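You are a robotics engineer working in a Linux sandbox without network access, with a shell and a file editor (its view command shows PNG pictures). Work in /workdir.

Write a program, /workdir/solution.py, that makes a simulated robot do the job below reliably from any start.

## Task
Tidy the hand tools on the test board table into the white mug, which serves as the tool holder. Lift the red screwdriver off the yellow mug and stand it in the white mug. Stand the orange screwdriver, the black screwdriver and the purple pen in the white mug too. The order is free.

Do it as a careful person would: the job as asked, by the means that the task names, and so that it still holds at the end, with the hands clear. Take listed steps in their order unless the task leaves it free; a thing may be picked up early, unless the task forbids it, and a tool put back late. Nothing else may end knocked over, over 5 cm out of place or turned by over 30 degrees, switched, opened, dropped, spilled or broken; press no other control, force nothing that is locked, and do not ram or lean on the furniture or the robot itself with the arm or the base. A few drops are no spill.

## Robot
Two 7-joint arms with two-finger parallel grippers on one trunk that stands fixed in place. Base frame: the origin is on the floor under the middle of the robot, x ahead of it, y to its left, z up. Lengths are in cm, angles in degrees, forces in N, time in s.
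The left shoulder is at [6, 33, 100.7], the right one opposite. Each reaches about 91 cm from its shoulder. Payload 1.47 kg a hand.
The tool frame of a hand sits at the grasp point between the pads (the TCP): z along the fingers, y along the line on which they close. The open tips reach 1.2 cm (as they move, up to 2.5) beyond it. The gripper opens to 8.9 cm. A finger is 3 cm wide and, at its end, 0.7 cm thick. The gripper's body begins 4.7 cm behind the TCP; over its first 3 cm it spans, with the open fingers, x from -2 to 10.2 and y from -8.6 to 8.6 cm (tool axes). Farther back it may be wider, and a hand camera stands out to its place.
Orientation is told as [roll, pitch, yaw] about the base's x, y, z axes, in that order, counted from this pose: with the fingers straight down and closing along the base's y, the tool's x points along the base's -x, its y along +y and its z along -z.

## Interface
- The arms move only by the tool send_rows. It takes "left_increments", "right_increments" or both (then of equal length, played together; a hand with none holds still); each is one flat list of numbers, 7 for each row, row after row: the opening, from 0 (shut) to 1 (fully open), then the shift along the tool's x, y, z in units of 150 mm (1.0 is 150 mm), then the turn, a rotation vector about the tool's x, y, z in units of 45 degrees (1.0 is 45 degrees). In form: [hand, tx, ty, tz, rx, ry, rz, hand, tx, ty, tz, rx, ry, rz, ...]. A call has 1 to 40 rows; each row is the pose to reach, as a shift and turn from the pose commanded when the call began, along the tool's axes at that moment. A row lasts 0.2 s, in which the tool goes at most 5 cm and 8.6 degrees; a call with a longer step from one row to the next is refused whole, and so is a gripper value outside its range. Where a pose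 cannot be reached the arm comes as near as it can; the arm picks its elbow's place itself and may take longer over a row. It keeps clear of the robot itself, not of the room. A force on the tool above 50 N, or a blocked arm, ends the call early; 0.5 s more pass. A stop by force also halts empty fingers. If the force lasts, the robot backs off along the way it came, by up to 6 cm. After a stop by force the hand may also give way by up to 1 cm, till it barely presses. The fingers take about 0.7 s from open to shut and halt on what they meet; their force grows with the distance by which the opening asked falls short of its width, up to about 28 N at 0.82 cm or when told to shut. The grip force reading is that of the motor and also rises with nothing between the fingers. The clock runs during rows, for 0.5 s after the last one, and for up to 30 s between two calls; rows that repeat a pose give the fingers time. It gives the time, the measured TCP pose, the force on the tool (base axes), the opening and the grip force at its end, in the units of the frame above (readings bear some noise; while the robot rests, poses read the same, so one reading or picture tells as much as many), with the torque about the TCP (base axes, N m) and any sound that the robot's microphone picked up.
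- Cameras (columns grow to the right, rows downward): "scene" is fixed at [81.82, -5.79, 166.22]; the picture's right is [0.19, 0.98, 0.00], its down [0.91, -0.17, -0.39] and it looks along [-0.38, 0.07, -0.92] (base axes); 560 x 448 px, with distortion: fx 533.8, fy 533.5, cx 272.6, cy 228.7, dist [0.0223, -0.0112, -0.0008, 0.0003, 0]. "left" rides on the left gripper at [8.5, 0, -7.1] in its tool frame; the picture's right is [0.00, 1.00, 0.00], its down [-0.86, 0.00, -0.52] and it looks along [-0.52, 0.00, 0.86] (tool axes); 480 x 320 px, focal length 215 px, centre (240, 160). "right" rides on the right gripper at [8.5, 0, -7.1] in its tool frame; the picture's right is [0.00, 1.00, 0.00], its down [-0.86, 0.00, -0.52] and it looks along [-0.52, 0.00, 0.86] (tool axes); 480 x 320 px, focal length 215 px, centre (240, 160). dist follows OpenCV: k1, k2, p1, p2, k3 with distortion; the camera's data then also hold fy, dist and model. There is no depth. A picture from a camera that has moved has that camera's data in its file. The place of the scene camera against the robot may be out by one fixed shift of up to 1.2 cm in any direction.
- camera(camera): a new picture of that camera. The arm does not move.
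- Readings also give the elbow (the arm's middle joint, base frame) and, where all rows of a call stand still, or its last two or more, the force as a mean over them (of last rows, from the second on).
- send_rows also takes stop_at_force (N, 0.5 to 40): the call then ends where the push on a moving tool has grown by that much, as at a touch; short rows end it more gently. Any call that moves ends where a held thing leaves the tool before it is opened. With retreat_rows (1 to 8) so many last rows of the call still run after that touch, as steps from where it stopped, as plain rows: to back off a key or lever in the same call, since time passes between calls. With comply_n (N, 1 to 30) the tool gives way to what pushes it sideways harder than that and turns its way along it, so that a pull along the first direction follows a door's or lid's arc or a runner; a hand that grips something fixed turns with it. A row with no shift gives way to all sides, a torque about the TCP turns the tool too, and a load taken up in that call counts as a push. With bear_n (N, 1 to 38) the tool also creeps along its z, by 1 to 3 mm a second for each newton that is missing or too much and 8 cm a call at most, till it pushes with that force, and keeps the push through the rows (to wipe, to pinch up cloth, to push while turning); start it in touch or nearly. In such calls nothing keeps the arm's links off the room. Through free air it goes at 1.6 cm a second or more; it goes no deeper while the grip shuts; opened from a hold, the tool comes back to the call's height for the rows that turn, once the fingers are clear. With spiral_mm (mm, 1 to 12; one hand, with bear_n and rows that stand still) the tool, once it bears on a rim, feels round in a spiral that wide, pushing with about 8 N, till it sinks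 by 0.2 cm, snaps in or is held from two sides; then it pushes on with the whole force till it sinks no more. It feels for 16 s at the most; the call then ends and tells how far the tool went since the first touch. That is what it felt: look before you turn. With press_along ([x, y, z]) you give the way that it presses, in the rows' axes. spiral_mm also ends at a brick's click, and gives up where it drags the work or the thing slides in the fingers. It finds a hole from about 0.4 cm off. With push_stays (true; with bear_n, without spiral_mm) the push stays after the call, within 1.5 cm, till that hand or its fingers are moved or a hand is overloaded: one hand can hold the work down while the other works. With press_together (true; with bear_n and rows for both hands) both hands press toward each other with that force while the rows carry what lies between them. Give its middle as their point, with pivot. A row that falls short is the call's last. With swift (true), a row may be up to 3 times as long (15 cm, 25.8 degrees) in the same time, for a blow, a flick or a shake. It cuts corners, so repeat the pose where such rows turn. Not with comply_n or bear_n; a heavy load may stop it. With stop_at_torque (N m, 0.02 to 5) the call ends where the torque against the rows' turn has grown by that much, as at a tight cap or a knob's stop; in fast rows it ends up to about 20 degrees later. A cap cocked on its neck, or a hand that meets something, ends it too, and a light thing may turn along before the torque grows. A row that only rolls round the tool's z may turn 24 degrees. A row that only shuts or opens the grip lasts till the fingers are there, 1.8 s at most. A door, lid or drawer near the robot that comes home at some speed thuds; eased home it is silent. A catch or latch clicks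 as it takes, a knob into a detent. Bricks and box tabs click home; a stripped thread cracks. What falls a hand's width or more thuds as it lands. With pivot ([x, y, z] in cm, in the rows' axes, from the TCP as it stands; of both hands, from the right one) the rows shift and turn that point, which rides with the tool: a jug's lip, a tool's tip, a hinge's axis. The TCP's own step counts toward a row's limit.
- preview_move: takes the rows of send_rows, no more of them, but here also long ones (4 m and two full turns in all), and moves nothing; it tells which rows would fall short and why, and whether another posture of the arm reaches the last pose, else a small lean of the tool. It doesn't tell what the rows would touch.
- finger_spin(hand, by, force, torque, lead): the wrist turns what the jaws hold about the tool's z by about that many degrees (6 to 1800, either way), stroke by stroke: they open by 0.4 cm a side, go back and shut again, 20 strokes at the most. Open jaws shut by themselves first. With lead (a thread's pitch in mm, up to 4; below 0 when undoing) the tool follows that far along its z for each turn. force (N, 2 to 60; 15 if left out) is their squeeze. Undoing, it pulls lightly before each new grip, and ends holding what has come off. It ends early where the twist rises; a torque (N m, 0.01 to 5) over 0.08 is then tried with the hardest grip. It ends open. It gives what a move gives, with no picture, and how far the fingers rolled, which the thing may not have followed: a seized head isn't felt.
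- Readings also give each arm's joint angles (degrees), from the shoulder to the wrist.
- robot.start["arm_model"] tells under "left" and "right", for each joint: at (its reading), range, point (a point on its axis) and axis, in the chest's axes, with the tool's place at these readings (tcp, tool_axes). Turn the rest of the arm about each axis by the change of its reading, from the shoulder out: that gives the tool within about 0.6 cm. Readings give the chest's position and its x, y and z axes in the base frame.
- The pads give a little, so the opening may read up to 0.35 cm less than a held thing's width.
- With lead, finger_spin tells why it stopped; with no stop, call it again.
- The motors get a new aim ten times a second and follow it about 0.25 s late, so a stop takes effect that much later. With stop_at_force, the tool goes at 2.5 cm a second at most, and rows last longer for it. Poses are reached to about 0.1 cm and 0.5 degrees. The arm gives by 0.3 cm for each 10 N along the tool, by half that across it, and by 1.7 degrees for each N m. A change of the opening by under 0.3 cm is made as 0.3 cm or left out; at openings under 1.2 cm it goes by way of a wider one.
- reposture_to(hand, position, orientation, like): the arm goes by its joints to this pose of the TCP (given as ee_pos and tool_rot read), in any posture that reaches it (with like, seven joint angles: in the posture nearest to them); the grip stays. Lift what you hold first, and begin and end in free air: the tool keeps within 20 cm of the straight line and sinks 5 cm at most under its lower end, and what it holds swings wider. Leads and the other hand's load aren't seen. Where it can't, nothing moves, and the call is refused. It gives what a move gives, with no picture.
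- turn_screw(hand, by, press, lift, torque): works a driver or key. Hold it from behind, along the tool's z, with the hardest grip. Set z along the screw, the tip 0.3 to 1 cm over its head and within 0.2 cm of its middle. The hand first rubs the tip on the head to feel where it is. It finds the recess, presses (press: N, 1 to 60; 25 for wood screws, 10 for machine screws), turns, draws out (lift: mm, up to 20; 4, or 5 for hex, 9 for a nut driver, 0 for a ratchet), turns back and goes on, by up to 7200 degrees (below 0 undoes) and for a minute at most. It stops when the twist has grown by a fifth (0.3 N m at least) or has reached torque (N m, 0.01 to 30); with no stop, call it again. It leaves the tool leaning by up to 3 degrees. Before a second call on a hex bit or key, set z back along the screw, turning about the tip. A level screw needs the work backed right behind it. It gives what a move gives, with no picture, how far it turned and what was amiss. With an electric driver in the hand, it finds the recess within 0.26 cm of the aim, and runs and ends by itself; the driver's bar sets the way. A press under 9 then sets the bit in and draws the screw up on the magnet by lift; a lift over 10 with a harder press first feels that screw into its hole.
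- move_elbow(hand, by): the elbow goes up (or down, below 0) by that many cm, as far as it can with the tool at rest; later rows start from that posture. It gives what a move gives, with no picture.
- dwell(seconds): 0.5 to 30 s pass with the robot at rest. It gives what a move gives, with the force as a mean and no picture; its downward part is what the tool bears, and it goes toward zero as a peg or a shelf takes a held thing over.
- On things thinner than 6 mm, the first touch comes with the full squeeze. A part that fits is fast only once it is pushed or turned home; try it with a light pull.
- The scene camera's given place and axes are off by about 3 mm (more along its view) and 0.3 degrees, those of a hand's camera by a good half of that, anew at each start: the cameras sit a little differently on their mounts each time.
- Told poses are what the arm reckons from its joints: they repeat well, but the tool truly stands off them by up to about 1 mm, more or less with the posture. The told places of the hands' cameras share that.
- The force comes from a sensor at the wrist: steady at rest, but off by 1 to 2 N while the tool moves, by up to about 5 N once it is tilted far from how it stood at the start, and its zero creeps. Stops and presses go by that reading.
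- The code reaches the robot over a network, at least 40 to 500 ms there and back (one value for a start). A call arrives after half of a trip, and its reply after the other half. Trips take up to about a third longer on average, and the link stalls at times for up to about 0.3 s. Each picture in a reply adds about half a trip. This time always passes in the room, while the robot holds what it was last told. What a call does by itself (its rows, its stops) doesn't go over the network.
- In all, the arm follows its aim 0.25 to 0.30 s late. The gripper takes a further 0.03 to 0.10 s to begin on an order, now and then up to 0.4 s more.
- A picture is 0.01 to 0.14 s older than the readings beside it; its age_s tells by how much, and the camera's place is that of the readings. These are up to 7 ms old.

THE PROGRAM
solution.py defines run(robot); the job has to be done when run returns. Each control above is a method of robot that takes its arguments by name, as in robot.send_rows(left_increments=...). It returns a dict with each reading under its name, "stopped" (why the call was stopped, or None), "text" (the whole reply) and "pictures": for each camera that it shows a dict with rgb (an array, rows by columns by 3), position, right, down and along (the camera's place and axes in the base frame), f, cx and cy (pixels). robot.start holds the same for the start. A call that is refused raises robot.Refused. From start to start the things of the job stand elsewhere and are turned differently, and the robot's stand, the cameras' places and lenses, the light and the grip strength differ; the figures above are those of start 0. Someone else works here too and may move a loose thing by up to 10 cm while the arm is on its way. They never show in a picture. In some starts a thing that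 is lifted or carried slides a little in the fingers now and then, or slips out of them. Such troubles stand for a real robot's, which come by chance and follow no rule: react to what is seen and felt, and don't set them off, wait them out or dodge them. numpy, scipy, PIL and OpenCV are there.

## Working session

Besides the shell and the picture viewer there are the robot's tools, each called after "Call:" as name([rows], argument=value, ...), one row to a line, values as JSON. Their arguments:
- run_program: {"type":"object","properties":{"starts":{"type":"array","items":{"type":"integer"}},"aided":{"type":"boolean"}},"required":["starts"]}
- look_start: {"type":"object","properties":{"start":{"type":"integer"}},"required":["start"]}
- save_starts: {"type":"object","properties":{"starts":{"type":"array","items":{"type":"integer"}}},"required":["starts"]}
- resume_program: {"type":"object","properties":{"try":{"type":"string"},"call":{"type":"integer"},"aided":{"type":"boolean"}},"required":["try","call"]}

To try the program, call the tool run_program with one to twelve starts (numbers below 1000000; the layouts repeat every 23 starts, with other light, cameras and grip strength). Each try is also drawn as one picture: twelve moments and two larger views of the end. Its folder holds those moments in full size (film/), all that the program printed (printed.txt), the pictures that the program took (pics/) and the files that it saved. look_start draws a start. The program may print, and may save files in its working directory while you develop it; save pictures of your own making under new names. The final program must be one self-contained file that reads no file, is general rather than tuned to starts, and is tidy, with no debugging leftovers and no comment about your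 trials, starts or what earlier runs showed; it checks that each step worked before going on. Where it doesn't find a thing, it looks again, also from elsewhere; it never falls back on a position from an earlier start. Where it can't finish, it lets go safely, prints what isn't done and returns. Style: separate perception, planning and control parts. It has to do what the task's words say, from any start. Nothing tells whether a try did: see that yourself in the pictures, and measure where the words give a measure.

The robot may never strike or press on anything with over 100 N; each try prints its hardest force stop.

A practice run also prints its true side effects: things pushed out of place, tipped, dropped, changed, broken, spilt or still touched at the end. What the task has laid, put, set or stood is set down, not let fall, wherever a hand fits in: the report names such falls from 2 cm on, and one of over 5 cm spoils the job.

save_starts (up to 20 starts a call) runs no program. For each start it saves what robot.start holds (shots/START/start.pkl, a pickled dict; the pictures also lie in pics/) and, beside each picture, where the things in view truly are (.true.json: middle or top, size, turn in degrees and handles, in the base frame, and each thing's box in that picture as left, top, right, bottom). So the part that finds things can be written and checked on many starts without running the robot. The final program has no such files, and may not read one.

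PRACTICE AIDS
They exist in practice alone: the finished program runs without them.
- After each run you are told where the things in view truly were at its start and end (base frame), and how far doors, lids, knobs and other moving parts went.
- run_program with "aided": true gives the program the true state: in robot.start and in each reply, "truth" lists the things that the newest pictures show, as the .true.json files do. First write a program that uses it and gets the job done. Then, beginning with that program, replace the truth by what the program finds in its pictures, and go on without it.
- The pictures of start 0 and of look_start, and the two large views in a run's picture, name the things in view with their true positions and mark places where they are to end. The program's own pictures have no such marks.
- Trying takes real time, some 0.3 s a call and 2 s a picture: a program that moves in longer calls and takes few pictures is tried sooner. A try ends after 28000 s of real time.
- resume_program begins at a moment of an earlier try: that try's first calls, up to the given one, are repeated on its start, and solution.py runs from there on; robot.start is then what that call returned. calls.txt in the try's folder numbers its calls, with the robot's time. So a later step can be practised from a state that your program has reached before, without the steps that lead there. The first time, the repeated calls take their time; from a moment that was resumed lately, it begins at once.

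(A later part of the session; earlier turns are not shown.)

Call:
run_program(starts=[0], aided=true)

```text
start 0: the program ran to its end; ended at 244 s after 156 calls; force stops 0; side effects: none; picture: runs/007_start0/film.png
truly, at the start (base frame, cm): terminal screwdriver middle [55.2, 7.2, 82.7], turned 45.0 degrees; mug middle [76.5, 6.7, 78.5], turned -165.0 degrees; terminal screwdriver middle [62.6, -0.4, 73.9], turned 45.0 degrees; terminal screwdriver middle [66.1, -5.3, 73.9], turned 45.0 degrees; pen middle [70.8, -8.4, 73.4], turned 45.0 degrees; door entry panel middle [51.1, 24.5, 86.6], turned -43.0 degrees; mug middle [53.8, 8.5, 77.6], turned 135.0 degrees
truly, at the end (base frame, cm): terminal screwdriver middle [79.1, 6.5, 80.1], turned 72.0 degrees; mug middle [76.5, 6.7, 78.5], turned -165.0 degrees; terminal screwdriver middle [79.4, 8.4, 80.2], turned -57.0 degrees; terminal screwdriver middle [79.5, 7.3, 81.8], turned 151.0 degrees; pen middle [77.8, 7.4, 79.4], turned -69.0 degrees; door entry panel middle [51.1, 24.5, 86.6], turned -43.0 degrees
truly, parts that move: system test board zero key slides from 0 (shut) to 2 (open) mm: -0 at the start, -0 to -0 on the way, -0 at the end; system test board nine key slides from 0 (shut) to 2 (open) mm: -0 at the start, -0 to -0 on the way, -0 at the end; system test board hash key slides from 0 (shut) to 2 (open) mm: -0 at the start, -0 to -0 on the way, -0 at the end; system test board star key slides from 0 (shut) to 2 (open) mm: -0 at the start, -0 to -0 on the way, -0 at the end; system test board six key slides from 0 (shut) to 2 (open) mm: -0 at the start, -0 to -0 on the way, -0 at the end; system test board two key slides from 0 (shut) to 2 (open) mm: -0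 at the start, -0 to -0 on the way, -0 at the end; system test board five key slides from 0 (shut) to 2 (open) mm: -0 at the start, -0 to -0 on the way, -0 at the end; test board flat six call button slides from 0 (shut) to 2 (open) mm: -0 at the start, -0 to -0 on the way, -0 at the end

   hand above orange w 1.76 27.8 dgrip [ 0.16 -0.37 -0.33] dtip [-0.34  0.23  0.31] t 97.1
   hand mid orange w 1.76 27.7 dgrip [ 0.15 -0.37 -0.27] dtip [-0.34  0.23  0.36] t 102.5
   set True [-0.03  0.02 -0.3 ] [0.0, -0.3, 0.0] tip [ 1.07 -0.32  0.  ] [ 0.14 -0.25 -0.96]
   hand down orange w 1.76 28.5 dgrip [ 0.18 -0.34 -0.21] dtip [-0.24  0.17  0.35] t 109.2
   moved left orange orange [79.46  6.89 73.9 ] [ 0.17 -0.3  -0.94] -> [81.3   5.06 73.67] [ 0.28 -0.43 -0.86]
black left  7.6 beta 45.0
   touch True 73.02 73.12
   hand closed black w 1.79 28.2 dgrip [-0.02 -0.02  0.01] dtip [-0.   -0.02 -0.01] t 147.7
   hand lifted black w 1.79 27.8 dgrip [ 0.07  0.03 -0.09] dtip [-0.41  0.04  0.37] t 151.1
   hand above black w 1.79 28.4 dgrip [ 0.11 -0.07 -0.18] dtip [-0.59  0.26  0.46] t 157.0
   hand mid black w 1.79 27.4 dgrip [ 0.06 -0.06 -0.16] dtip [ 0.07  0.21 -0.17] t 162.4
   set True [ 0.02 -0.02  0.86] [-0.6, 1.2, 1.1] tip [-0.5  0.   0. ] [-0.27  0.   -0.96]
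   moved down black red [77.73 10.29 73.44] [-0.08  0.48 -0.87] -> [79.98  8.9  73.15] [ 0.08  0.33 -0.94]
   hand down black w 1.79 28.1 dgrip [ 0.06 -0.03 -0.09] dtip [ 0.52  0.06 -0.58] t 167.5
   moved left black red [79.98  8.9  73.15] [ 0.08  0.33 -0.94] -> [79.67  8.12 72.79] [ 0.06  0.22 -0.97]
   moved left black black [77.88  7.2  73.9 ] [-0.33  0.   -0.94] -> [74.94  8.55 76.15] [-0.62  0.17 -0.77]
purple right  7.5 beta 35.0
   touch True 73.01 73.09
   hand closed purple w 0.83 28.1 dgrip [ 0.05  0.02 -0.01] dtip [ 0.05  0.08 -0.01] t 203.8
   hand lifted purple w 0.72 27.4 dgrip [ 2.53  0.03 -1.99] dtip [-3.25 -0.11  2.6 ] t 207.2
   hand above purple w 0.72 27.7 dgrip [-0.09 -0.13  0.08] dtip [-0.17 -0.2   0.19] t 213.4
   hand mid purple w 0.72 28.0 dgrip [-0.13 -0.14  0.04] dtip [-0.35  0.01  0.34] t 218.9
   set True [ 0.02  0.09 -0.36] [0.1, 0.1, -0.1] tip [-0.26 -1.09  0.  ] [ 0.14 -0.24 -0.96]
   moved down purple black [74.94  8.55 76.15] [-0.62  0.17 -0.77] -> [75.46  9.54 75.89] [-0.54  0.3  -0.79]
   hand down purple w 0.72 28.3 dgrip [-0.13 -0.17  0.12] dtip [-0.1   0.02  0.08] t 225.8
   moved left purple purple [78.12  6.12 73.9 ] [ 0.2  -0.34 -0.92] -> [79.15  3.89 73.38] [ 0.19 -0.49 -0.85]
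END {'red': np.True_, 'orange': np.True_, 'black': np.True_, 'purple': np.True_}
   red [ 1.12  0.53 -1.19] [ 0.31 -1.94 13.59]
   purple [ 0.76 -3.32 -0.52] [-1.93  3.71 11.52]
   orange [ 3.06 -1.95 -0.2 ] [-1.03  4.34 12.8 ]
   black [-2.92  2.33  1.99] [ 5.15 -2.14 13.81]
```

```bash
cd /workdir; cat runs/007*/printed.txt
```

```text
red left  2.8 beta 45.0
   touch False 82.17 82.18
   hand closed red w 1.79 28.0 dgrip [0.06 0.   0.05] dtip [ 0.08 -0.2   0.04] t 34.7
   hand lifted red w 1.76 28.0 dgrip [ 0.32 -0.02 -0.28] dtip [-0.5   0.01  0.47] t 36.8
   hand above red w 1.76 28.4 dgrip [ 0.04 -0.01 -0.04] dtip [-0.07 -0.05  0.07] t 41.3
   hand mid red w 1.76 28.1 dgrip [ 0.13 -0.   -0.06] dtip [-0.05 -0.05  0.12] t 46.9
   set True [ 0.01  0.01 -0.18] [0.0, 1.2, 1.5] tip [-0.09  0.49  0.  ] [-0.05  0.26 -0.96]
   hand down red w 1.76 28.2 dgrip [ 0.13 -0.02 -0.05] dtip [-0.01 -0.03  0.09] t 53.5
   moved left red red [78.3  7.7 73.9] [-0.06  0.33 -0.94] -> [77.67 10.38 73.44] [-0.08  0.48 -0.87]
orange right  4.5 beta 35.0
   touch True 72.97 73.03
   hand closed orange w 1.79 28.3 dgrip [ 0.15  0.11 -0.09] dtip [ 0.01 -0.11  0.11] t 87.2
   hand lifted orange w 1.79 28.1 dgrip [ 0.08  0.09 -0.14] dtip [-0.06 -0.14  0.06] t 90.5
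   hand above orange w 1.76 27.8 dgrip [ 0.16 -0.37 -0.33] dtip [-0.34  0.23  0.31] t 97.1
   hand mid orange w 1.76 27.7 dgrip [ 0.15 -0.37 -0.27] dtip [-0.34  0.23  0.36] t 102.5
   set True [-0.03  0.02 -0.3 ] [0.0, -0.3, 0.0] tip [ 1.07 -0.32  0.  ] [ 0.14 -0.25 -0.96]
   hand down orange w 1.76 28.5 dgrip [ 0.18 -0.34 -0.21] dtip [-0.24  0.17  0.35] t 109.2
   moved left orange orange [79.46  6.89 73.9 ] [ 0.17 -0.3  -0.94] -> [81.3   5.06 73.67] [ 0.28 -0.43 -0.86]
black left  7.6 beta 45.0
   touch True 73.02 73.12
   hand closed black w 1.79 28.2 dgrip [-0.02 -0.02  0.01] dtip [-0.   -0.02 -0.01] t 147.7
   hand lifted black w 1.79 27.8 dgrip [ 0.07  0.03 -0.09] dtip [-0.41  0.04  0.37] t 151.1
   hand above black w 1.79 28.4 dgrip [ 0.11 -0.07 -0.18] dtip [-0.59  0.26  0.46] t 157.0
   hand mid black w 1.79 27.4 dgrip [ 0.06 -0.06 -0.16] dtip [ 0.07  0.21 -0.17] t 162.4
   set True [ 0.02 -0.02  0.86] [-0.6, 1.2, 1.1] tip [-0.5  0.   0. ] [-0.27  0.   -0.96]
   moved down black red [77.73 10.29 73.44] [-0.08  0.48 -0.87] -> [79.98  8.9  73.15] [ 0.08  0.33 -0.94]
   hand down black w 1.79 28.1 dgrip [ 0.06 -0.03 -0.09] dtip [ 0.52  0.06 -0.58] t 167.5
   moved left black red [79.98  8.9  73.15] [ 0.08  0.33 -0.94] -> [79.67  8.12 72.79] [ 0.06  0.22 -0.97]
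   moved left black black [77.88  7.2  73.9 ] [-0.33  0.   -0.94] -> [74.94  8.55 76.15] [-0.62  0.17 -0.77]
purple right  7.5 beta 35.0
   touch True 73.01 73.09
   hand closed purple w 0.83 28.1 dgrip [ 0.05  0.02 -0.01] dtip [ 0.05  0.08 -0.01] t 203.8
   hand lifted purple w 0.72 27.4 dgrip [ 2.53  0.03 -1.99] dtip [-3.25 -0.11  2.6 ] t 207.2
   hand above purple w 0.72 27.7 dgrip [-0.09 -0.13  0.08] dtip [-0.17 -0.2   0.19] t 213.4
   hand mid purple w 0.72 28.0 dgrip [-0.13 -0.14  0.04] dtip [-0.35  0.01  0.34] t 218.9
   set True [ 0.02  0.09 -0.36] [0.1, 0.1, -0.1] tip [-0.26 -1.09  0.  ] [ 0.14 -0.24 -0.96]
   moved down purple black [74.94  8.55 76.15] [-0.62  0.17 -0.77] -> [75.46  9.54 75.89] [-0.54  0.3  -0.79]
   hand down purple w 0.72 28.3 dgrip [-0.13 -0.17  0.12] dtip [-0.1   0.02  0.08] t 225.8
   moved left purple purple [78.12  6.12 73.9 ] [ 0.2  -0.34 -0.92] -> [79.15  3.89 73.38] [ 0.19 -0.49 -0.85]
END {'red': np.True_, 'orange': np.True_, 'black': np.True_, 'purple': np.True_}
   red [ 1.12  0.53 -1.19] [ 0.31 -1.94 13.59]
   purple [ 0.76 -3.32 -0.52] [-1.93  3.71 11.52]
   orange [ 3.06 -1.95 -0.2 ] [-1.03  4.34 12.8 ]
   black [-2.92  2.33  1.99] [ 5.15 -2.14 13.81]
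```

```bash
cd /workdir; ls; ls src dev runs shots; wc -l src/* dev/*; cat src/a_head.py
```

```text
dev
pics
runs
shots
solution.py
src
start0
v
dev:
base.py
build.py
common.py
kin0.py
ov.py
rect.py
spy.py
t_plan.py
top.py
tw.py
x_aided.py

runs:
003_start15
004_start15
005_start38
006_start38
007_start0

shots:
0
10
11
12
13
14
15
16
17
18
19
2
21
22
23
25
26
27
29
3
31
32
33
34
35
36
37
38
39
4
6
8
9

src:
a_head.py
c_plan.py
d_hands.py
  193 src/a_head.py
  534 src/c_plan.py
   68 src/d_hands.py
   27 dev/base.py
    5 dev/build.py
   20 dev/common.py
   23 dev/kin0.py
   17 dev/ov.py
   22 dev/rect.py
   29 dev/spy.py
   21 dev/t_plan.py
   26 dev/top.py
   29 dev/tw.py
  115 dev/x_aided.py
 1129 total
"""Stand three screwdrivers and a pen in the white mug.

Each tool is taken near its butt with the hand leaning back, turned upright, lowered till its
tip meets the mug's floor and let go.  The file has four parts: the shapes of things,
perception, planning and control.  Lengths are in cm, angles in radians unless named otherwise.
"""
from dataclasses import dataclass, field, replace
from itertools import product

import cv2
import numpy as np
from scipy import ndimage, optimize
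from scipy.spatial.transform import Rotation

# =====================================================================================
# Shapes of things
# =====================================================================================

TABLE_Z = 73.0
TABLE_DEPTH = 49.3                      # from the front edge to the foot of the test board
PANEL_SIZE = (13.6, 10.3, 27.2)
UP = np.array([0.0, 0.0, 1.0])
SIDES = ("left", "right")


@dataclass(frozen=True)
class ToolShape:
    label: str
    length: float
    radius: float                       # of the handle or barrel
    coloured: tuple                     # stretch of the coloured part, counted from the tip
    thin: float                         # radius of the part in front of it


@dataclass(frozen=True)
class MugShape:
    radius: float
    height: float
    wall: float = 0.45
    floor: float = 0.9
    handle: float = 3.9                 # how far the handle stands out


TOOLS = {
    "red": ToolShape("red screwdriver", 15.0, 0.9, (7.5, 15.0), 0.2),
    "orange": ToolShape("orange screwdriver", 15.0, 0.9, (7.5, 15.0), 0.2),
    "black": ToolShape("black screwdriver", 15.0, 0.9, (7.5, 15.0), 0.2),
    "purple": ToolShape("purple pen", 14.2, 0.37, (1.3, 12.8), 0.2),
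}
MUGS = {"white": MugShape(4.4, 11.0), "yellow": MugShape(3.9, 9.2)}


def unit(v):
    v = np.asarray(v, float)
    return v / np.maximum(np.linalg.norm(v, axis=-1, keepdims=True), 1e-9)


def heading(angle):
    """Level unit vectors with these bearings."""
    angle = np.asarray(angle, float)
    return np.stack([np.cos(angle), np.sin(angle), np.zeros_like(angle)], -1)


def turned(axis, angle):
    return Rotation.from_rotvec(unit(axis) * np.asarray(angle, float)[..., None]).as_matrix()


def segment_distance(points, a, b):
    along = np.clip((points - a) @ (b - a) / ((b - a) @ (b - a)), 0, 1)
    return np.linalg.norm(points - a - along[..., None] * (b - a), axis=-1)


@dataclass
class Tool:
    """A screwdriver or pen, in the base frame or, when held, in the frame of the hand."""
    name: str
    tip: np.ndarray
    axis: np.ndarray                    # from the butt to the tip

    @property
    def shape(self):
        return TOOLS[self.name]

    @property
    def butt(self):
        return self.at(self.shape.length)

    def at(self, back):
        return self.tip - np.asarray(back, float)[..., None] * self.axis

    def moved(self, position, rotation):
        return Tool(self.name, rotation @ self.tip + position, rotation @ self.axis)

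    def seen_from(self, position, rotation):
        return Tool(self.name, rotation.T @ (self.tip - position), rotation.T @ self.axis)

    def spheres(self):
        shape = self.shape
        back = np.linspace(shape.thin, shape.length - shape.radius, 12)
        return np.c_[self.at(back), np.where(back > shape.coloured[0], shape.radius, shape.thin)]

    def distance(self, points):
        shape = self.shape
        thick = self.at(shape.coloured[0] + shape.radius), self.at(shape.length - shape.radius)
        return np.minimum(segment_distance(points, *thick) - shape.radius,
                          segment_distance(points, self.tip, thick[0]) - shape.thin)

    def offset(self, other):
        """The larger of the distances between the ends of two poses."""
        return max(np.linalg.norm(self.tip - other.tip), np.linalg.norm(self.butt - other.butt))


@dataclass
class Mug:
    name: str
    xy: np.ndarray
    handle: float = None                # bearing of the handle, if it was seen

    @property
    def shape(self):
        return MUGS[self.name]

    @property
    def rim(self):
        return np.array([*self.xy, TABLE_Z + self.shape.height])

    @property
    def floor(self):
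        return np.array([*self.xy, TABLE_Z + self.shape.floor])

    def distance(self, points):
        shape = self.shape
        flat = points[..., :2] - self.xy
        out = np.hypot(flat[..., 0], flat[..., 1])
        above = points[..., 2] - self.rim[2]
        half = shape.wall / 2
        wall = np.hypot(out - shape.radius + half, np.maximum(above + half, 0)) - half
        ahead, aside = out, 0.0
        if self.handle is not None:
            way = heading(self.handle)[:2]
            ahead, aside = flat @ way, np.maximum(np.abs(flat @ (-way[1], way[0])) - 0.8, 0)
        beyond = np.maximum(np.abs(ahead - shape.radius - shape.handle / 2) - shape.handle / 2, 0)
        return np.minimum(wall, np.sqrt(beyond ** 2 + aside ** 2 + np.maximum(above + 1.0, 0) ** 2))

    def leaning(self, tool):
        """Where a tool comes to rest that is let go with its tip on the mug's floor."""
        top = tool.at((self.rim[2] - tool.tip[2]) / -tool.axis[2])
        way = unit((top - tool.tip) * (1, 1, 0))
        room, off = self.shape.radius - self.shape.wall - tool.shape.radius, (top - self.rim) @ way
        aside = np.sum((top - self.rim) ** 2) - off ** 2
        return Tool(tool.name, tool.tip, unit(tool.tip - top - (np.sqrt(max(room ** 2 - aside, 0)) - off) * way))

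    def holds(self, tool):
        """Whether the tool stands in this mug."""
        low = min(tool.tip, tool.butt, key=lambda end: end[2])
        return (np.linalg.norm(low[:2] - self.xy) < self.shape.radius + 0.6
                and low[2] < self.rim[2] - 5 and abs(tool.axis[2]) > 0.6)


@dataclass
class Panel:
    """The door entry panel, a tall box on the table."""
    xy: np.ndarray
    yaw: float

    def distance(self, points):
        local = (points - (*self.xy, TABLE_Z + PANEL_SIZE[2] / 2)) @ turned(UP, self.yaw)
        out = np.abs(local) - np.array(PANEL_SIZE) / 2
        return np.linalg.norm(np.maximum(out, 0), axis=-1) + np.minimum(out.max(-1), 0)


@dataclass
class Table:
    inward: np.ndarray                  # level unit vector from the front edge to the test board
    front: float

    def depth(self, points):
        """How far behind the front edge the points lie."""
        return points @ self.inward - self.front


@dataclass
class World:
    table: Table = None
    panel: Panel = None
    mugs: dict = field(default_factory=dict)
    tools: dict = field(default_factory=dict)

    def without(self, name):
        return replace(self, tools={n: t for n, t in self.tools.items() if n != name})

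    def stands(self, name):
        return name in self.tools and self.mugs["white"].holds(self.tools[name])
```

```bash
cd /workdir; cat src/c_plan.py
```

```text
# =====================================================================================
# Planning
# =====================================================================================

FULL_OPENING = 8.9
PAD_REACH, PAD_BACK, PAD_HALF = 2.5, -1.3, 1.5          # a nearly shut pad in the tool frame
CAMERA_PLACE = np.array([8.5, 0.0, -7.1])
CAMERA_ALONG = unit([-0.516, 0.0, 0.857])
CLUTTER_HEIGHT = 3.6                    # of the small parts that lie about
TRAVEL_Z = TABLE_Z + 16.5               # above the mugs and all that stands in them
JOINT_LOW = np.radians([-130, -60, -130, 35, -150, -55, -166])
JOINT_HIGH = np.radians([130, 100, 130, 165, 150, 135, 166])
JOINT_EASY = np.radians([0, 5, 0, 95, 0, 60, 0])
JOINT_STRAIN = np.array([0.25, 0.3, 0.3, 0.3, 0.2, 0.2, 0.05])
JOINT_TRAVEL = np.array([1.0, 1.0, 0.8, 0.8, 0.5, 0.6, 0.4])
PARKED = np.radians([-12, -38, 0, 128, 0, 90, 0])


class Arm:
    """Kinematics of one arm, for many postures at once."""

    def __init__(self, model, chest, chest_axes):
        frame = np.array(chest_axes, float).T
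        self.rest = np.radians(model["at"])
        self.points = np.array(model["point"]) @ frame.T + chest
        self.axes = unit(np.array(model["axis"]) @ frame.T)
        self.tcp = frame @ model["tcp"] + chest
        self.tool = Rotation.from_matrix(frame @ np.array(model["tool_axes"]).T).as_matrix()
        self.skew = np.array([np.cross(np.eye(3), axis) for axis in self.axes])
        self.shoulder = self.points[1]
        self.spin = np.sign(self.axes[0, 2])            # the arms count their turns mirrored

    def forward(self, q):
        """TCP places and rotations, and the points and axes of the joints."""
        change = np.atleast_2d(q) - self.rest
        sin, cos = np.sin(change)[..., None, None], np.cos(change)[..., None, None]
        steps = np.eye(3) + sin * self.skew + (1 - cos) * (self.skew @ self.skew)
        links = np.diff(np.vstack([self.points, self.tcp]), axis=0)
        points, axes = np.empty((2, len(change), 7, 3))
        place, rotation = self.points[0], np.eye(3)
        for j in range(7):
            points[:, j] = place
            rotation = rotation @ steps[:, j]
            axes[:, j] = rotation @ self.axes[j]
            place = place + rotation @ links[j]
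        return place, rotation @ self.tool, points, axes

    def pose(self, q):
        position, rotation, _, _ = self.forward(q)
        return position[0], rotation[0]

    def solve(self, position, rotation, q, rounds=28, slack=None):
        """Postures near q that reach the poses, and which of them do.

        With slack, the joints move as the arm's own controller moves them, unchecked, and may
        end that far past their limits.
        """
        q = np.array(np.atleast_2d(q), float)
        position = np.broadcast_to(position, (len(q), 3))
        rotation = np.broadcast_to(rotation, (len(q), 3, 3))
        todo = np.arange(len(q))
        for _ in range(rounds):
            place, now, points, axes = self.forward(q[todo])
            twist = Rotation.from_matrix(rotation[todo] @ now.transpose(0, 2, 1)).as_rotvec()
            error = np.c_[(position[todo] - place) / 30, twist]
            far = np.abs(error).max(1) > 1.5e-3
            todo, error = todo[far], error[far, :, None]
            if not len(todo):
                break
            jacobian = np.concatenate([np.cross(axes, place[:, None] - points) / 30, axes], 2)[far]
            if slack is None:
                push = (jacobian @ error)[..., 0]
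                jacobian[((q[todo] <= JOINT_LOW) & (push < 0)) | ((q[todo] >= JOINT_HIGH) & (push > 0))] = 0
            square = jacobian.transpose(0, 2, 1) @ jacobian + 2e-3 * np.eye(6)
            step = (jacobian @ np.linalg.solve(square, error))[..., 0]
            q[todo] += step / np.maximum(1, np.abs(step).max(1, keepdims=True) / 0.35)
            if slack is None:
                q[todo] = np.clip(q[todo], JOINT_LOW, JOINT_HIGH)
        reached = np.ones(len(q), bool)
        reached[todo] = False
        if slack is not None:
            reached &= ((q > JOINT_LOW - slack) & (q < JOINT_HIGH + slack)).all(1)
        return q, reached

    def postures(self, position, rotation, like=None):
        """Several postures for each pose: the poses' indices and the postures."""
        wrist = position - 24.7 * rotation[:, :, 2] - self.shoulder
        near = np.flatnonzero(np.linalg.norm(wrist, axis=1) < 72)
        if not len(near):
            return near, np.empty((0, 7))
        bearing = np.arctan2(wrist[near, 1], wrist[near, 0])
        upright = np.arctan2(rotation[near, 1, 0] + rotation[near, 0, 1], rotation[near, 0, 0] - rotation[near, 1, 1])
        roll = (bearing - upright + np.pi) % (2 * np.pi) - np.pi
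        seeds = [] if like is None else [np.tile(like, (len(near), 1))]
        for swivel, wrist_turn in ((0, 0), (0.8, 0.8), (-0.8, -0.8), (0.8, -0.8), (-0.8, 0.8)):
            seed = np.tile(JOINT_EASY, (len(near), 1))
            seed[:, 0], seed[:, 2], seed[:, 4] = bearing + swivel, -swivel, wrist_turn
            seed[:, 6] = (roll - wrist_turn * 0.6 + np.pi) % (2 * np.pi) - np.pi
            seed[:, ::2] *= self.spin
            seeds.append(seed)
        index = np.tile(near, len(seeds))
        q, reached = self.solve(position[index], rotation[index], np.clip(np.vstack(seeds), JOINT_LOW, JOINT_HIGH))
        return index[reached], q[reached]

    def follow(self, q, shift, steps=4):
        """Postures along a straight shift of the tool, and for which starts it can be made."""
        position, rotation, _, _ = self.forward(q)
        track, fine = [np.atleast_2d(q)], np.ones(len(position), bool)
        for k in range(1, steps + 1):
            q, reached = self.solve(position + shift * k / steps, rotation, track[-1], 7, np.radians(4))
            track.append(q)
            fine &= reached
        return np.stack(track, 1), fine

    def links(self, q):
        """Spheres (x, y, z, radius) that cover the arm from the wrist to the upper arm."""
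        _, _, points, axes = self.forward(q)
        shoulder, top, elbow, wrist = (points[:, j] for j in (1, 2, 3, 4))
        back = axes[:, 4] * np.sign(np.sum(axes[:, 4] * (elbow - wrist), 1, keepdims=True))
        parts = [(wrist + 2.5 * axes[:, 5], 5.3), (wrist - 2.5 * axes[:, 5], 5.3)]
        parts += [(wrist + k * back, r) for k, r in ((7, 5.2), (14, 5.5), (21, 6), (28, 7))]
        parts += [(elbow, 10), (top, 7.5), (0.65 * top + 0.35 * shoulder, 7), (0.3 * top + 0.7 * shoulder, 8)]
        return np.stack([np.c_[centre, np.full(len(centre), radius)] for centre, radius in parts], 1)


def pad_spheres(opening):
    rows = ((2.15, 0.36), (1.1, 0.6), (0.1, 0.6), (-0.8, 0.6))
    return np.array([(x * (PAD_HALF - r), side * (opening / 2 + r), z, r)
                     for (z, r), x, side in product(rows, (-1, 0, 1), (-1, 1))])


def palm_spheres(opening):
    """The fingers' linkage, the gripper's body, its camera and the last link."""
    bulge = 4.0 - 0.18 * max(opening - 2.7, 0)
    mirrored = [(0, opening / 2 + 1.0, -1.9, 1.2), (0, opening / 2 + 0.62 * bulge, -3.3, 1.1),
                (0, opening / 2 + bulge, -4.6, 1.1), (0, opening / 2 + 0.75 * bulge, -6.6, 1.2),
                (0.8, 3.3, -6.4, 2.0), (-0.8, 3.3, -6.4, 2.0), (0, 2.2, -10, 3.4), (0, 1.3, -14, 3.8),
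                (-4, 0.6, -9.3, 2.1), (-4, 0.6, -10.8, 2.1)]
    middle = [(0, 0, -7.2, 2.9), (0, 0, -17.5, 4.8), (0, 0, -21, 4.8), (0, 0, -25, 5.5),
              (5, 0, -11, 1.0), (6.8, 0, -9.7, 1.0), (9, 0, -8, 2.0)]
    return np.array(mirrored + [(x, -y, z, r) for x, y, z, r in mirrored] + middle)


def placed(spheres, position, rotation):
    """Spheres of the tool frame, brought to each of the poses."""
    centres = position[:, None] + spheres[:, :3] @ rotation.transpose(0, 2, 1)
    return np.concatenate([centres, np.broadcast_to(spheres[:, 3:], (*centres.shape[:2], 1))], 2)


def gap(spheres, distance):
    return (distance(spheres[..., :3]) - spheres[..., 3]).min(-1)


def strain(q):
    """How awkward postures are: far from the easy one, or close to a joint's limit."""
    room = np.minimum(q - JOINT_LOW, JOINT_HIGH - q)
    return ((q - JOINT_EASY) ** 2 @ JOINT_STRAIN) + 12 * (np.maximum(0.25 - room, 0) ** 2).sum(-1)


def travel(a, b):
    return np.linalg.norm((a - b) * JOINT_TRAVEL, axis=-1)


def frame_of(axis, normal):
    axis, normal = np.broadcast_arrays(axis, normal)
    return np.stack([axis, normal, np.cross(axis, normal)], -1)


@dataclass
class Hold:
    """How a tool sits in the hand.  The hand lies on the side to which normal points."""
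    tool: Tool
    cost: float = 0.0

    @classmethod
    def make(cls, name, lean, flipped, back, depth, cost=0.0):
        """The hand leans back over the butt; its lowest corner reaches depth past the axis."""
        axis = np.array([np.cos(lean), 0, np.sin(lean)])
        normal = np.array([np.sin(lean), 0, -np.cos(lean)])
        corner = np.array([-PAD_HALF * np.sign(lean), 0, PAD_REACH])
        line = corner + depth * normal + np.linspace(-4, 4, 161)[:, None] * axis
        middle = line[(np.abs(line[:, 0]) <= PAD_HALF) & (line[:, 2] <= PAD_REACH)].mean(0)
        mirror = (-1, 1, 1) if flipped else (1, 1, 1)
        return cls(Tool(name, (middle + back * axis) * mirror, axis * mirror), cost)

    @property
    def normal(self):
        return unit(np.cross((0, 1, 0), self.tool.axis)) * np.sign(self.tool.axis[0])

    @property
    def opening(self):
        """Width of the jaws while they come over the tool or leave it."""
        return 2 * self.tool.shape.radius + 1.3

    def hand_poses(self, tip, axis, normal):
        """Poses of the hand that put the tool's tip, axis and normal there."""
        rotation = frame_of(axis, normal) @ frame_of(self.tool.axis, self.normal).T
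        return tip - rotation @ self.tool.tip, rotation


@dataclass
class Stop:
    """A pose at which the hand works, with the posture above it from which it comes down."""
    side: str
    hold: Hold
    position: np.ndarray
    rotation: np.ndarray
    rise: float
    above: np.ndarray
    cost: float
    index: int                          # which of the poses on offer it is

    @property
    def tool(self):
        return self.hold.tool.moved(self.position, self.rotation)


class Planner:
    """Chooses grasps, places, viewpoints and routes that keep clear of all that is known."""

    def __init__(self, arms, joints):
        self.arms = arms
        self.joints = joints                            # each arm's present posture
        self.random = np.random.default_rng(0)

    # ---- clearance

    @staticmethod
    def room_gap(world, spheres):
        """Clearance from the test board and the panel, less a margin for their placing."""
        def board(points):
            return TABLE_DEPTH - 2.5 + 0.08 * np.minimum(points[..., 2] - TABLE_Z, 30) - world.table.depth(points)
        clear = np.full(len(spheres), 9.0)
        if world.table is not None:
            clear = np.minimum(clear, gap(spheres, board))
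        if world.panel is not None:
            clear = np.minimum(clear, gap(spheres, world.panel.distance) - 1.2)
        return clear

    def hand_gap(self, world, position, rotation, opening):
        """Clearance of the hand from all but the tools in the white mug, and from those."""
        pads = placed(pad_spheres(opening), position, rotation)
        palm = placed(palm_spheres(opening) + (0, 0, 0, 0.4), position, rotation)
        hand = np.concatenate([pads, palm], 1)
        firm = np.minimum(self.room_gap(world, hand), gap(palm, lambda p: p[..., 2] - TABLE_Z))
        loose = np.full(len(hand), 9.0)
        for mug in world.mugs.values():
            firm = np.minimum(firm, gap(hand, mug.distance))
        for name, tool in world.tools.items():
            if world.stands(name):
                loose = np.minimum(loose, gap(hand, tool.distance))
            else:
                firm = np.minimum(firm, gap(hand, tool.distance) + 0.3)
        return firm, loose

    def arm_gap(self, world, side, q, other=None):
        """Clearance of the arm's links from the room, and of arm and hand from the robot."""
        arm = self.arms[side]
        links = arm.links(q)
        position, rotation, points, _ = arm.forward(q)
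        hand = placed(np.array([(0, 0, -1, 5.5), (0, 0, -9, 7), (8, 0, -8, 3), (0, 0, -22, 6)]), position, rotation)
        both = np.concatenate([hand, links], 1)
        low = gap(links, lambda p: p[..., 2] - TABLE_Z - 2)
        for mug in world.mugs.values():
            low = np.minimum(low, gap(links, lambda p: segment_distance(p, mug.floor, mug.rim) - 9))
        walls = gap(both, lambda p: np.minimum(np.minimum(68 - p[..., 1], 85 + p[..., 1]), p[..., 0] + 32))
        front = both[:, :7]
        own = np.minimum(gap(front, lambda p: segment_distance(p, arm.shoulder - 27 * UP, arm.shoulder) - 9.5),
                         self.sphere_gap(hand, links[:, -4:]))
        twin = SIDES[side == "left"]
        rest = self.body(twin, self.joints[twin] if other is None else other)
        return np.minimum.reduce([self.room_gap(world, links) - 0.5, low, walls, own, self.sphere_gap(both, rest) - 3])

    def body(self, side, q):
        """Coarse spheres over a whole arm and its column."""
        arm = self.arms[side]
        position, rotation, _, _ = arm.forward(q)
        hand = placed(np.array([(0, 0, -2, 8.5), (0, 0, -10, 8), (8, 0, -8, 3), (0, 0, -22, 6)]), position, rotation)
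        column = np.array([[(*(arm.shoulder - drop * UP), 10) for drop in (0, 12, 24)]])
        return np.concatenate([hand, arm.links(q), column], 1)

    @staticmethod
    def sphere_gap(a, b):
        between = np.linalg.norm(a[:, :, None, :3] - b[:, None, :, :3], axis=-1)
        return (between - a[:, :, None, 3] - b[:, None, :, 3]).min((1, 2))

    def travel_gap(self, world, side, q, load, other=None):
        """Clearance on the way, where hand and load stay above all the small things."""
        position, rotation, _, _ = self.arms[side].forward(q)
        local = [pad_spheres(4.0)[[0, 1, 4, 5]], palm_spheres(4.0)] + ([load.spheres()] if load else [])
        hand = placed(np.vstack(local), position, rotation)
        floor = gap(hand, lambda p: p[..., 2] - TRAVEL_Z) + 1.5
        return np.minimum.reduce([self.room_gap(world, hand), floor, self.arm_gap(world, side, q, other)])

    # ---- stops

    def stops(self, world, side, hold, position, rotation, cost, like, count, apart=0.25):
        """The best few of these poses that the arm can come straight down to, in postures that far apart."""
        arm = self.arms[side]
        index, q = arm.postures(position, rotation, like)
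        if not len(index):
            return []
        score = cost[index] + strain(q) + (0 if like is None else 0.5 * travel(q, like))
        best = np.argsort(score)[:100 + 4 * count]
        index, q, score = index[best], q[best], score[best]
        local = np.vstack([pad_spheres(hold.opening), palm_spheres(hold.opening), hold.tool.spheres()])
        lowest = gap(placed(local, position[index], rotation[index]), lambda p: p[..., 2])
        rise = np.maximum(TRAVEL_Z + 0.5 - lowest, 7.0)
        track, fine = arm.follow(q, rise[:, None] * UP)
        clear = self.arm_gap(world, side, track[:, ::2].reshape(-1, 7), PARKED).reshape(len(q), -1).min(1)
        score += 0.5 * strain(track[:, -1]) + 0.3 * np.maximum(2.5 - clear, 0) ** 2
        found = []
        for k in np.argsort(score):
            if fine[k] and clear[k] > 0 and all(travel(track[k, -1], s.above) >= apart for s in found):
                i = index[k]
                found.append(Stop(side, hold, position[i], rotation[i], rise[k], track[k, -1], score[k], i))
                if len(found) == count:
                    break
        return found

    def column_gap(self, world, position, rotation, opening, heights=(0, 1.5, 3.5, 6, 10)):
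        """The hand's clearances all the way down to the poses."""
        gaps = [self.hand_gap(world, position + h * UP, rotation, opening) for h in heights]
        return np.min(gaps, 0)

    @staticmethod
    def holds(tool, any_lean=False):
        """Ways to hold a tool, each with a cost; with any_lean also those that cannot stand it up."""
        shape = tool.shape
        lying = tool.at(12)[2] < TABLE_Z + shape.radius + 0.6
        depth = shape.radius - 0.1 if lying else shape.radius + 0.2
        leans = [(45, False, 0.0), (35, False, 0.1), (25, False, 0.7), (12, False, 1.6), (55, False, 1.2),
                 (14, True, 1.6), (0, True, 2.2), (0, False, 2.6)]
        backs = [(shape.length - 1.2 - 0.9 * shape.radius, 0.0)]
        if any_lean:
            leans += [(-20, True, 2.0), (-40, True, 2.5), (-14, False, 2.5)]
            backs += [(back, 0.5) for back in ((10.5, 9.0) if shape.radius > 0.5 else (10.0, 7.0, 4.0))]
        return [Hold.make(tool.name, np.radians(lean), flipped, back, depth, cost + more)
                for (lean, flipped, cost), (back, more) in product(leans, backs)]

    def grasps(self, world, tool, side, hold, like=None, count=3):
        """Stops at which this hand takes the tool with this hold."""
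        level = unit(np.cross(tool.axis, UP) + (1e-6, 0, 0))
        steep = abs(tool.axis[2]) > 0.3
        rolls = np.radians(np.arange(-180, 180, 20) if steep else [0])
        normal = turned(tool.axis, rolls) @ np.cross(level, tool.axis)
        position, rotation = hold.hand_poses(tool.tip, tool.axis, normal)
        firm, loose = self.column_gap(world.without(tool.name), position, rotation, hold.opening)
        clear = np.minimum(firm, loose + 0.3)
        ok = (clear > 0) & (rotation[:, 2, 2] < -0.2)
        cost = hold.cost + 1.5 * np.maximum(1.2 - clear, 0) ** 2
        return self.stops(world, side, hold, position[ok], rotation[ok], cost[ok], like, count)

    def stands(self, world, side, hold, like, count=3, shunned=()):
        """Stops at which this hand stands its tool in the white mug, leaning close to the rim."""
        mug = world.mugs["white"]
        world = world.without(hold.tool.name)
        slant, behind, aside, bearing = np.array(list(product(
            (2.3, 0.9), (0.5, 1.4), (-1.0, 0.0, 1.0), np.radians(np.arange(0, 360, 20))))).T
        out = heading(bearing)
        tip = mug.floor - behind[:, None] * out + aside[:, None] * np.cross(UP, out)
        axis = unit(tip - (mug.rim + slant[:, None] * out))
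        crowding = 0.3 * aside ** 2 + 0.3 * (behind - 0.5) + 0.5 * (2.3 - slant)
        for spot in shunned:
            crowding += 4 * np.exp(-np.sum((tip[:, :2] - spot[:2]) ** 2, 1))
        if others := [tool for name, tool in world.tools.items() if world.stands(name)]:
            turn = hold.hand_poses(tip, axis, unit(np.cross(axis, out)))
            body = placed(hold.tool.spheres(), *turn)
            swept = np.concatenate([body + (0, 0, h, 0) for h in (0, 1, 2, 3.5, 5, 7)], 1)
            crowding += sum(2.5 * np.maximum(0.7 - gap(swept, tool.distance), 0) ** 2 for tool in others)
        best = np.arange(len(tip)).reshape(2, 6, 18)
        best = np.take_along_axis(best, crowding[best].argmin(1)[:, None], 1).ravel()
        pick, roll = (grid.ravel() for grid in np.meshgrid(best, np.radians(np.arange(0, 360, 15))))
        normal = unit(heading(roll) - axis[pick] * np.sum(heading(roll) * axis[pick], 1, keepdims=True))
        position, rotation = hold.hand_poses(tip[pick], axis[pick], normal)
        reach = np.linalg.norm(position - 24.7 * rotation[:, :, 2] - self.arms[side].shoulder, axis=1)
        ok = np.flatnonzero(reach < 72)
        firm, loose = self.column_gap(world, position[ok], rotation[ok], hold.opening - 0.3, (0, 1.5, 3.5))
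        over_clutter = gap(placed(palm_spheres(hold.opening), position[ok], rotation[ok]), lambda p: p[..., 2])
        firm = np.minimum(firm, over_clutter - TABLE_Z - CLUTTER_HEIGHT)
        facing = np.sum(normal * out[pick], 1)[ok]
        cost = (crowding[pick[ok]] + 2 * np.maximum(1.0 - firm, 0) ** 2 + 2.5 * np.maximum(1.0 - loose, 0) ** 2
                + 0.6 * (1 + facing))
        order = np.array([k for k in np.argsort(cost) if firm[k] > 0.1][:140], int)
        return self.stops(world, side, hold, position[ok[order]], rotation[ok[order]], cost[order], like, count)

    def direct(self, world, tool):
        """The cost, grasp and stand of the cheapest way into the mug with one hand, or None."""
        options = []
        for side, hold in product(SIDES, self.holds(tool)):
            if grasps := self.grasps(world, tool, side, hold):
                idle = 0.15 * travel(grasps[0].above, self.joints[side])
                options.append((grasps[0].cost + idle, grasps))
        best, best_cost = None, np.inf
        for cost, grasps in sorted(options, key=lambda option: option[0]):
            if cost + 1.5 > best_cost:
                break
            first = grasps[0]
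            for grasp, stand in product(grasps, self.stands(world, first.side, first.hold, first.above)):
                total = (cost - first.cost + grasp.cost + stand.cost
                         + 0.5 * (travel(grasp.above, stand.above) - travel(first.above, stand.above)))
                if total < best_cost:
                    best, best_cost = (grasp, stand), total
        return best and (best_cost, *best)

    def spots(self, world, name, bare):
        """Tips and axes of the tool lying on free parts of the table."""
        shape = TOOLS[name]
        x, y, yaw = np.array(list(product(range(28, 84, 4), range(-62, 44, 4), np.radians(range(0, 360, 30))))).T
        axis = heading(yaw)
        tip = np.c_[x, y, np.full(len(x), TABLE_Z + shape.radius)] + shape.length / 2 * axis
        line = tip[:, None] - np.linspace(0, shape.length + 1, 9)[:, None] * axis[:, None]
        room = np.minimum(bare(line), world.table.depth(line) - 2)
        for thing in [world.panel, *world.mugs.values(), *world.without(name).tools.values()]:
            room = np.minimum(room, thing.distance(line))
        room = np.minimum(room[:, :5].min(1) + 1.2, room[:, 5:].min(1))
        free = room > 2.8
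        return tip[free], axis[free], 0.25 * np.maximum(5.5 - room[free], 0) ** 2

    def lying_stops(self, world, side, hold, tip, axis, cost, like, count):
        """Stops for this hold at the poses of a tool that lies flat."""
        position, rotation = hold.hand_poses(tip, axis, UP)
        position[:, 2] += np.maximum(TABLE_Z + 0.1 - self.fingertips(position, rotation), 0)
        firm, loose = self.column_gap(world.without(hold.tool.name), position, rotation, hold.opening, (0, 5))
        clear = np.minimum(firm, loose)
        ok = np.flatnonzero((clear > 0.5) & np.isfinite(cost))
        cost = cost + 0.5 * np.maximum(2.5 - clear, 0) ** 2
        stops = self.stops(world, side, hold, position[ok], rotation[ok], cost[ok], like, count, apart=0)
        return [replace(stop, index=ok[stop.index]) for stop in stops]

    @staticmethod
    def fingertips(position, rotation):
        """Height of the lowest corner of the pads."""
        return position[..., 2] + PAD_REACH * rotation[..., 2, 2] - PAD_HALF * np.abs(rotation[..., 2, 0])

    def good_spots(self, world, name, bare):
        """Free spots, each with the cost of getting the tool from there into the mug."""
        tip, axis, cramped = self.spots(world, name, bare)
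        onward = np.full(len(tip), np.inf)
        if len(tip):
            for side, hold in product(SIDES, self.holds(Tool(name, tip[0], axis[0]))[:3]):
                for stand in self.stands(world, side, hold, None, 1):
                    cost = cramped + hold.cost + stand.cost
                    for stop in self.lying_stops(world, side, hold, tip, axis, cost, stand.above, 100):
                        onward[stop.index] = min(onward[stop.index], stop.cost)
        good = np.isfinite(onward)
        return tip[good], axis[good], onward[good]

    def lay_down(self, world, side, hold, like, spots):
        """The best stop at which to lay a held tool down for a better grasp, or None."""
        tip, axis, onward = spots
        way = np.linalg.norm(tip - self.arms[side].pose(like)[0], axis=1)
        stops = self.lying_stops(world, side, hold, tip, axis, onward + 0.02 * way, like, 1) if len(tip) else []
        return stops[0] if stops else None

    def relay(self, world, tool, bare):
        """The cost, grasp and lay-down of the cheapest way into the mug by a second grasp, or None."""
        spots = self.good_spots(world, tool.name, bare)
        grasps = [grasp for side, hold in product(SIDES, self.holds(tool, any_lean=True))
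                  for grasp in self.grasps(world, tool, side, hold, count=1)]
        plans = []
        for grasp in sorted(grasps, key=lambda stop: stop.cost)[:6]:
            if rest := self.lay_down(world, grasp.side, grasp.hold, grasp.above, spots):
                plans.append((grasp.cost + rest.cost, grasp, rest))
        return min(plans, key=lambda plan: plan[0], default=None)

    # ---- viewpoints and routes

    def viewpoint(self, world, target, distance, sides=SIDES, seen_from=()):
        """A hand and a posture whose camera looks steeply at the target, from a new direction."""
        slopes = [(0, 0)] + list(product((0.25, 0.5, 0.75), np.radians(range(0, 360, 45))))
        slope, bearing, roll = np.array([(*s, r) for s in slopes for r in np.radians(range(0, 360, 30))]).T
        sight = -np.cos(slope)[:, None] * UP - np.sin(slope)[:, None] * heading(bearing)
        across = unit(np.cross(sight, heading(roll)))
        rotation = frame_of(sight, across) @ frame_of(unit([-0.42, 0, 0.91]), np.array([0.0, 1, 0])).T
        eye = target - distance * sight
        position = eye - rotation @ CAMERA_PLACE
        cost = 4 * slope ** 2
        for earlier in seen_from:
            cost += 8 * np.exp(-(np.linalg.norm(unit(earlier - target) + sight, axis=1) / 0.35) ** 2)
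        if world.panel is not None:
            ray = target + np.linspace(0.1, 1, 10)[:, None, None] * (eye - target)
            cost += np.maximum(7 - world.panel.distance(ray).min(0), 0)
        views = []
        for side in sides:
            index, q = self.arms[side].postures(position, rotation, self.joints[side])
            score = cost[index] + strain(q) + 0.5 * travel(q, self.joints[side])
            score += 0.5 * travel(self.joints[SIDES[side == "left"]], PARKED)
            best = np.argsort(score)[:150]
            if len(best):
                clear = self.travel_gap(world, side, q[best], None, PARKED)
                views += [(score[k], side, q[k]) for k in best[clear > 2][:1]]
        return min(views, key=lambda view: view[0])[1:] if views else None

    def route(self, world, side, goal, load=None):
        """Postures from the present one to the goal, joined by clear straight lines, or None."""
        start, arm = self.joints[side], self.arms[side]
        need = min(1.5, *(self.travel_gap(world, side, np.array([start, goal]), load) - 0.4))

        def clear(path):
            for a, b in zip(path, path[1:]):
                q = np.linspace(a, b, 3 + int(travel(a, b) / 0.03))
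                for part in (q[2::6], q):
                    if self.travel_gap(world, side, part, load).min() < need:
                        return False
            return True

        def cost(paths):
            total = travel(paths[:, 1:], paths[:, :-1]).sum(1)
            if load:
                q = np.linspace(paths[:, :-1], paths[:, 1:], 5).transpose(1, 0, 2, 3)
                position, rotation, _, _ = arm.forward(q.reshape(-1, 7))
                middle = (position + rotation @ load.at(9.0)).reshape(len(paths), -1, 3)
                total += 0.15 * np.maximum(9 - world.table.depth(middle), 0).mean(1) + 0.06 * middle[..., 2].max(1)
            return total

        for spread in (0.12, 0.3, 0.6, 1.0):
            count = 120
            share = np.sort(self.random.uniform(0.1, 0.9, (count, 2, 1)), 1)
            via = start + share * (goal - start) + spread * self.random.normal(0, 0.6, (count, 1, 7))
            via += spread * self.random.normal(0, 0.3, via.shape)
            via[:, :, 1] -= spread * self.random.uniform(0, 1, (count, 1))
            via[::2, 1] = via[::2, 0]
            via[0] = (start + goal) / 2
            via = np.clip(via, JOINT_LOW, JOINT_HIGH)
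            via = via[self.travel_gap(world, side, via.reshape(-1, 7), load).reshape(count, 2).min(1) >= need]
            paths = np.concatenate([np.tile(start, (len(via), 1, 1)), via, np.tile(goal, (len(via), 1, 1))], 1)
            for path in paths[np.argsort(cost(paths))] if len(via) else []:
                if clear(path):
                    detour = travel(path[1:], path[:-1]).sum() - travel(start, goal)
                    return [goal] if detour < 1e-6 else [b for a, b in zip(path, path[1:]) if travel(a, b) > 0]
        return None
```

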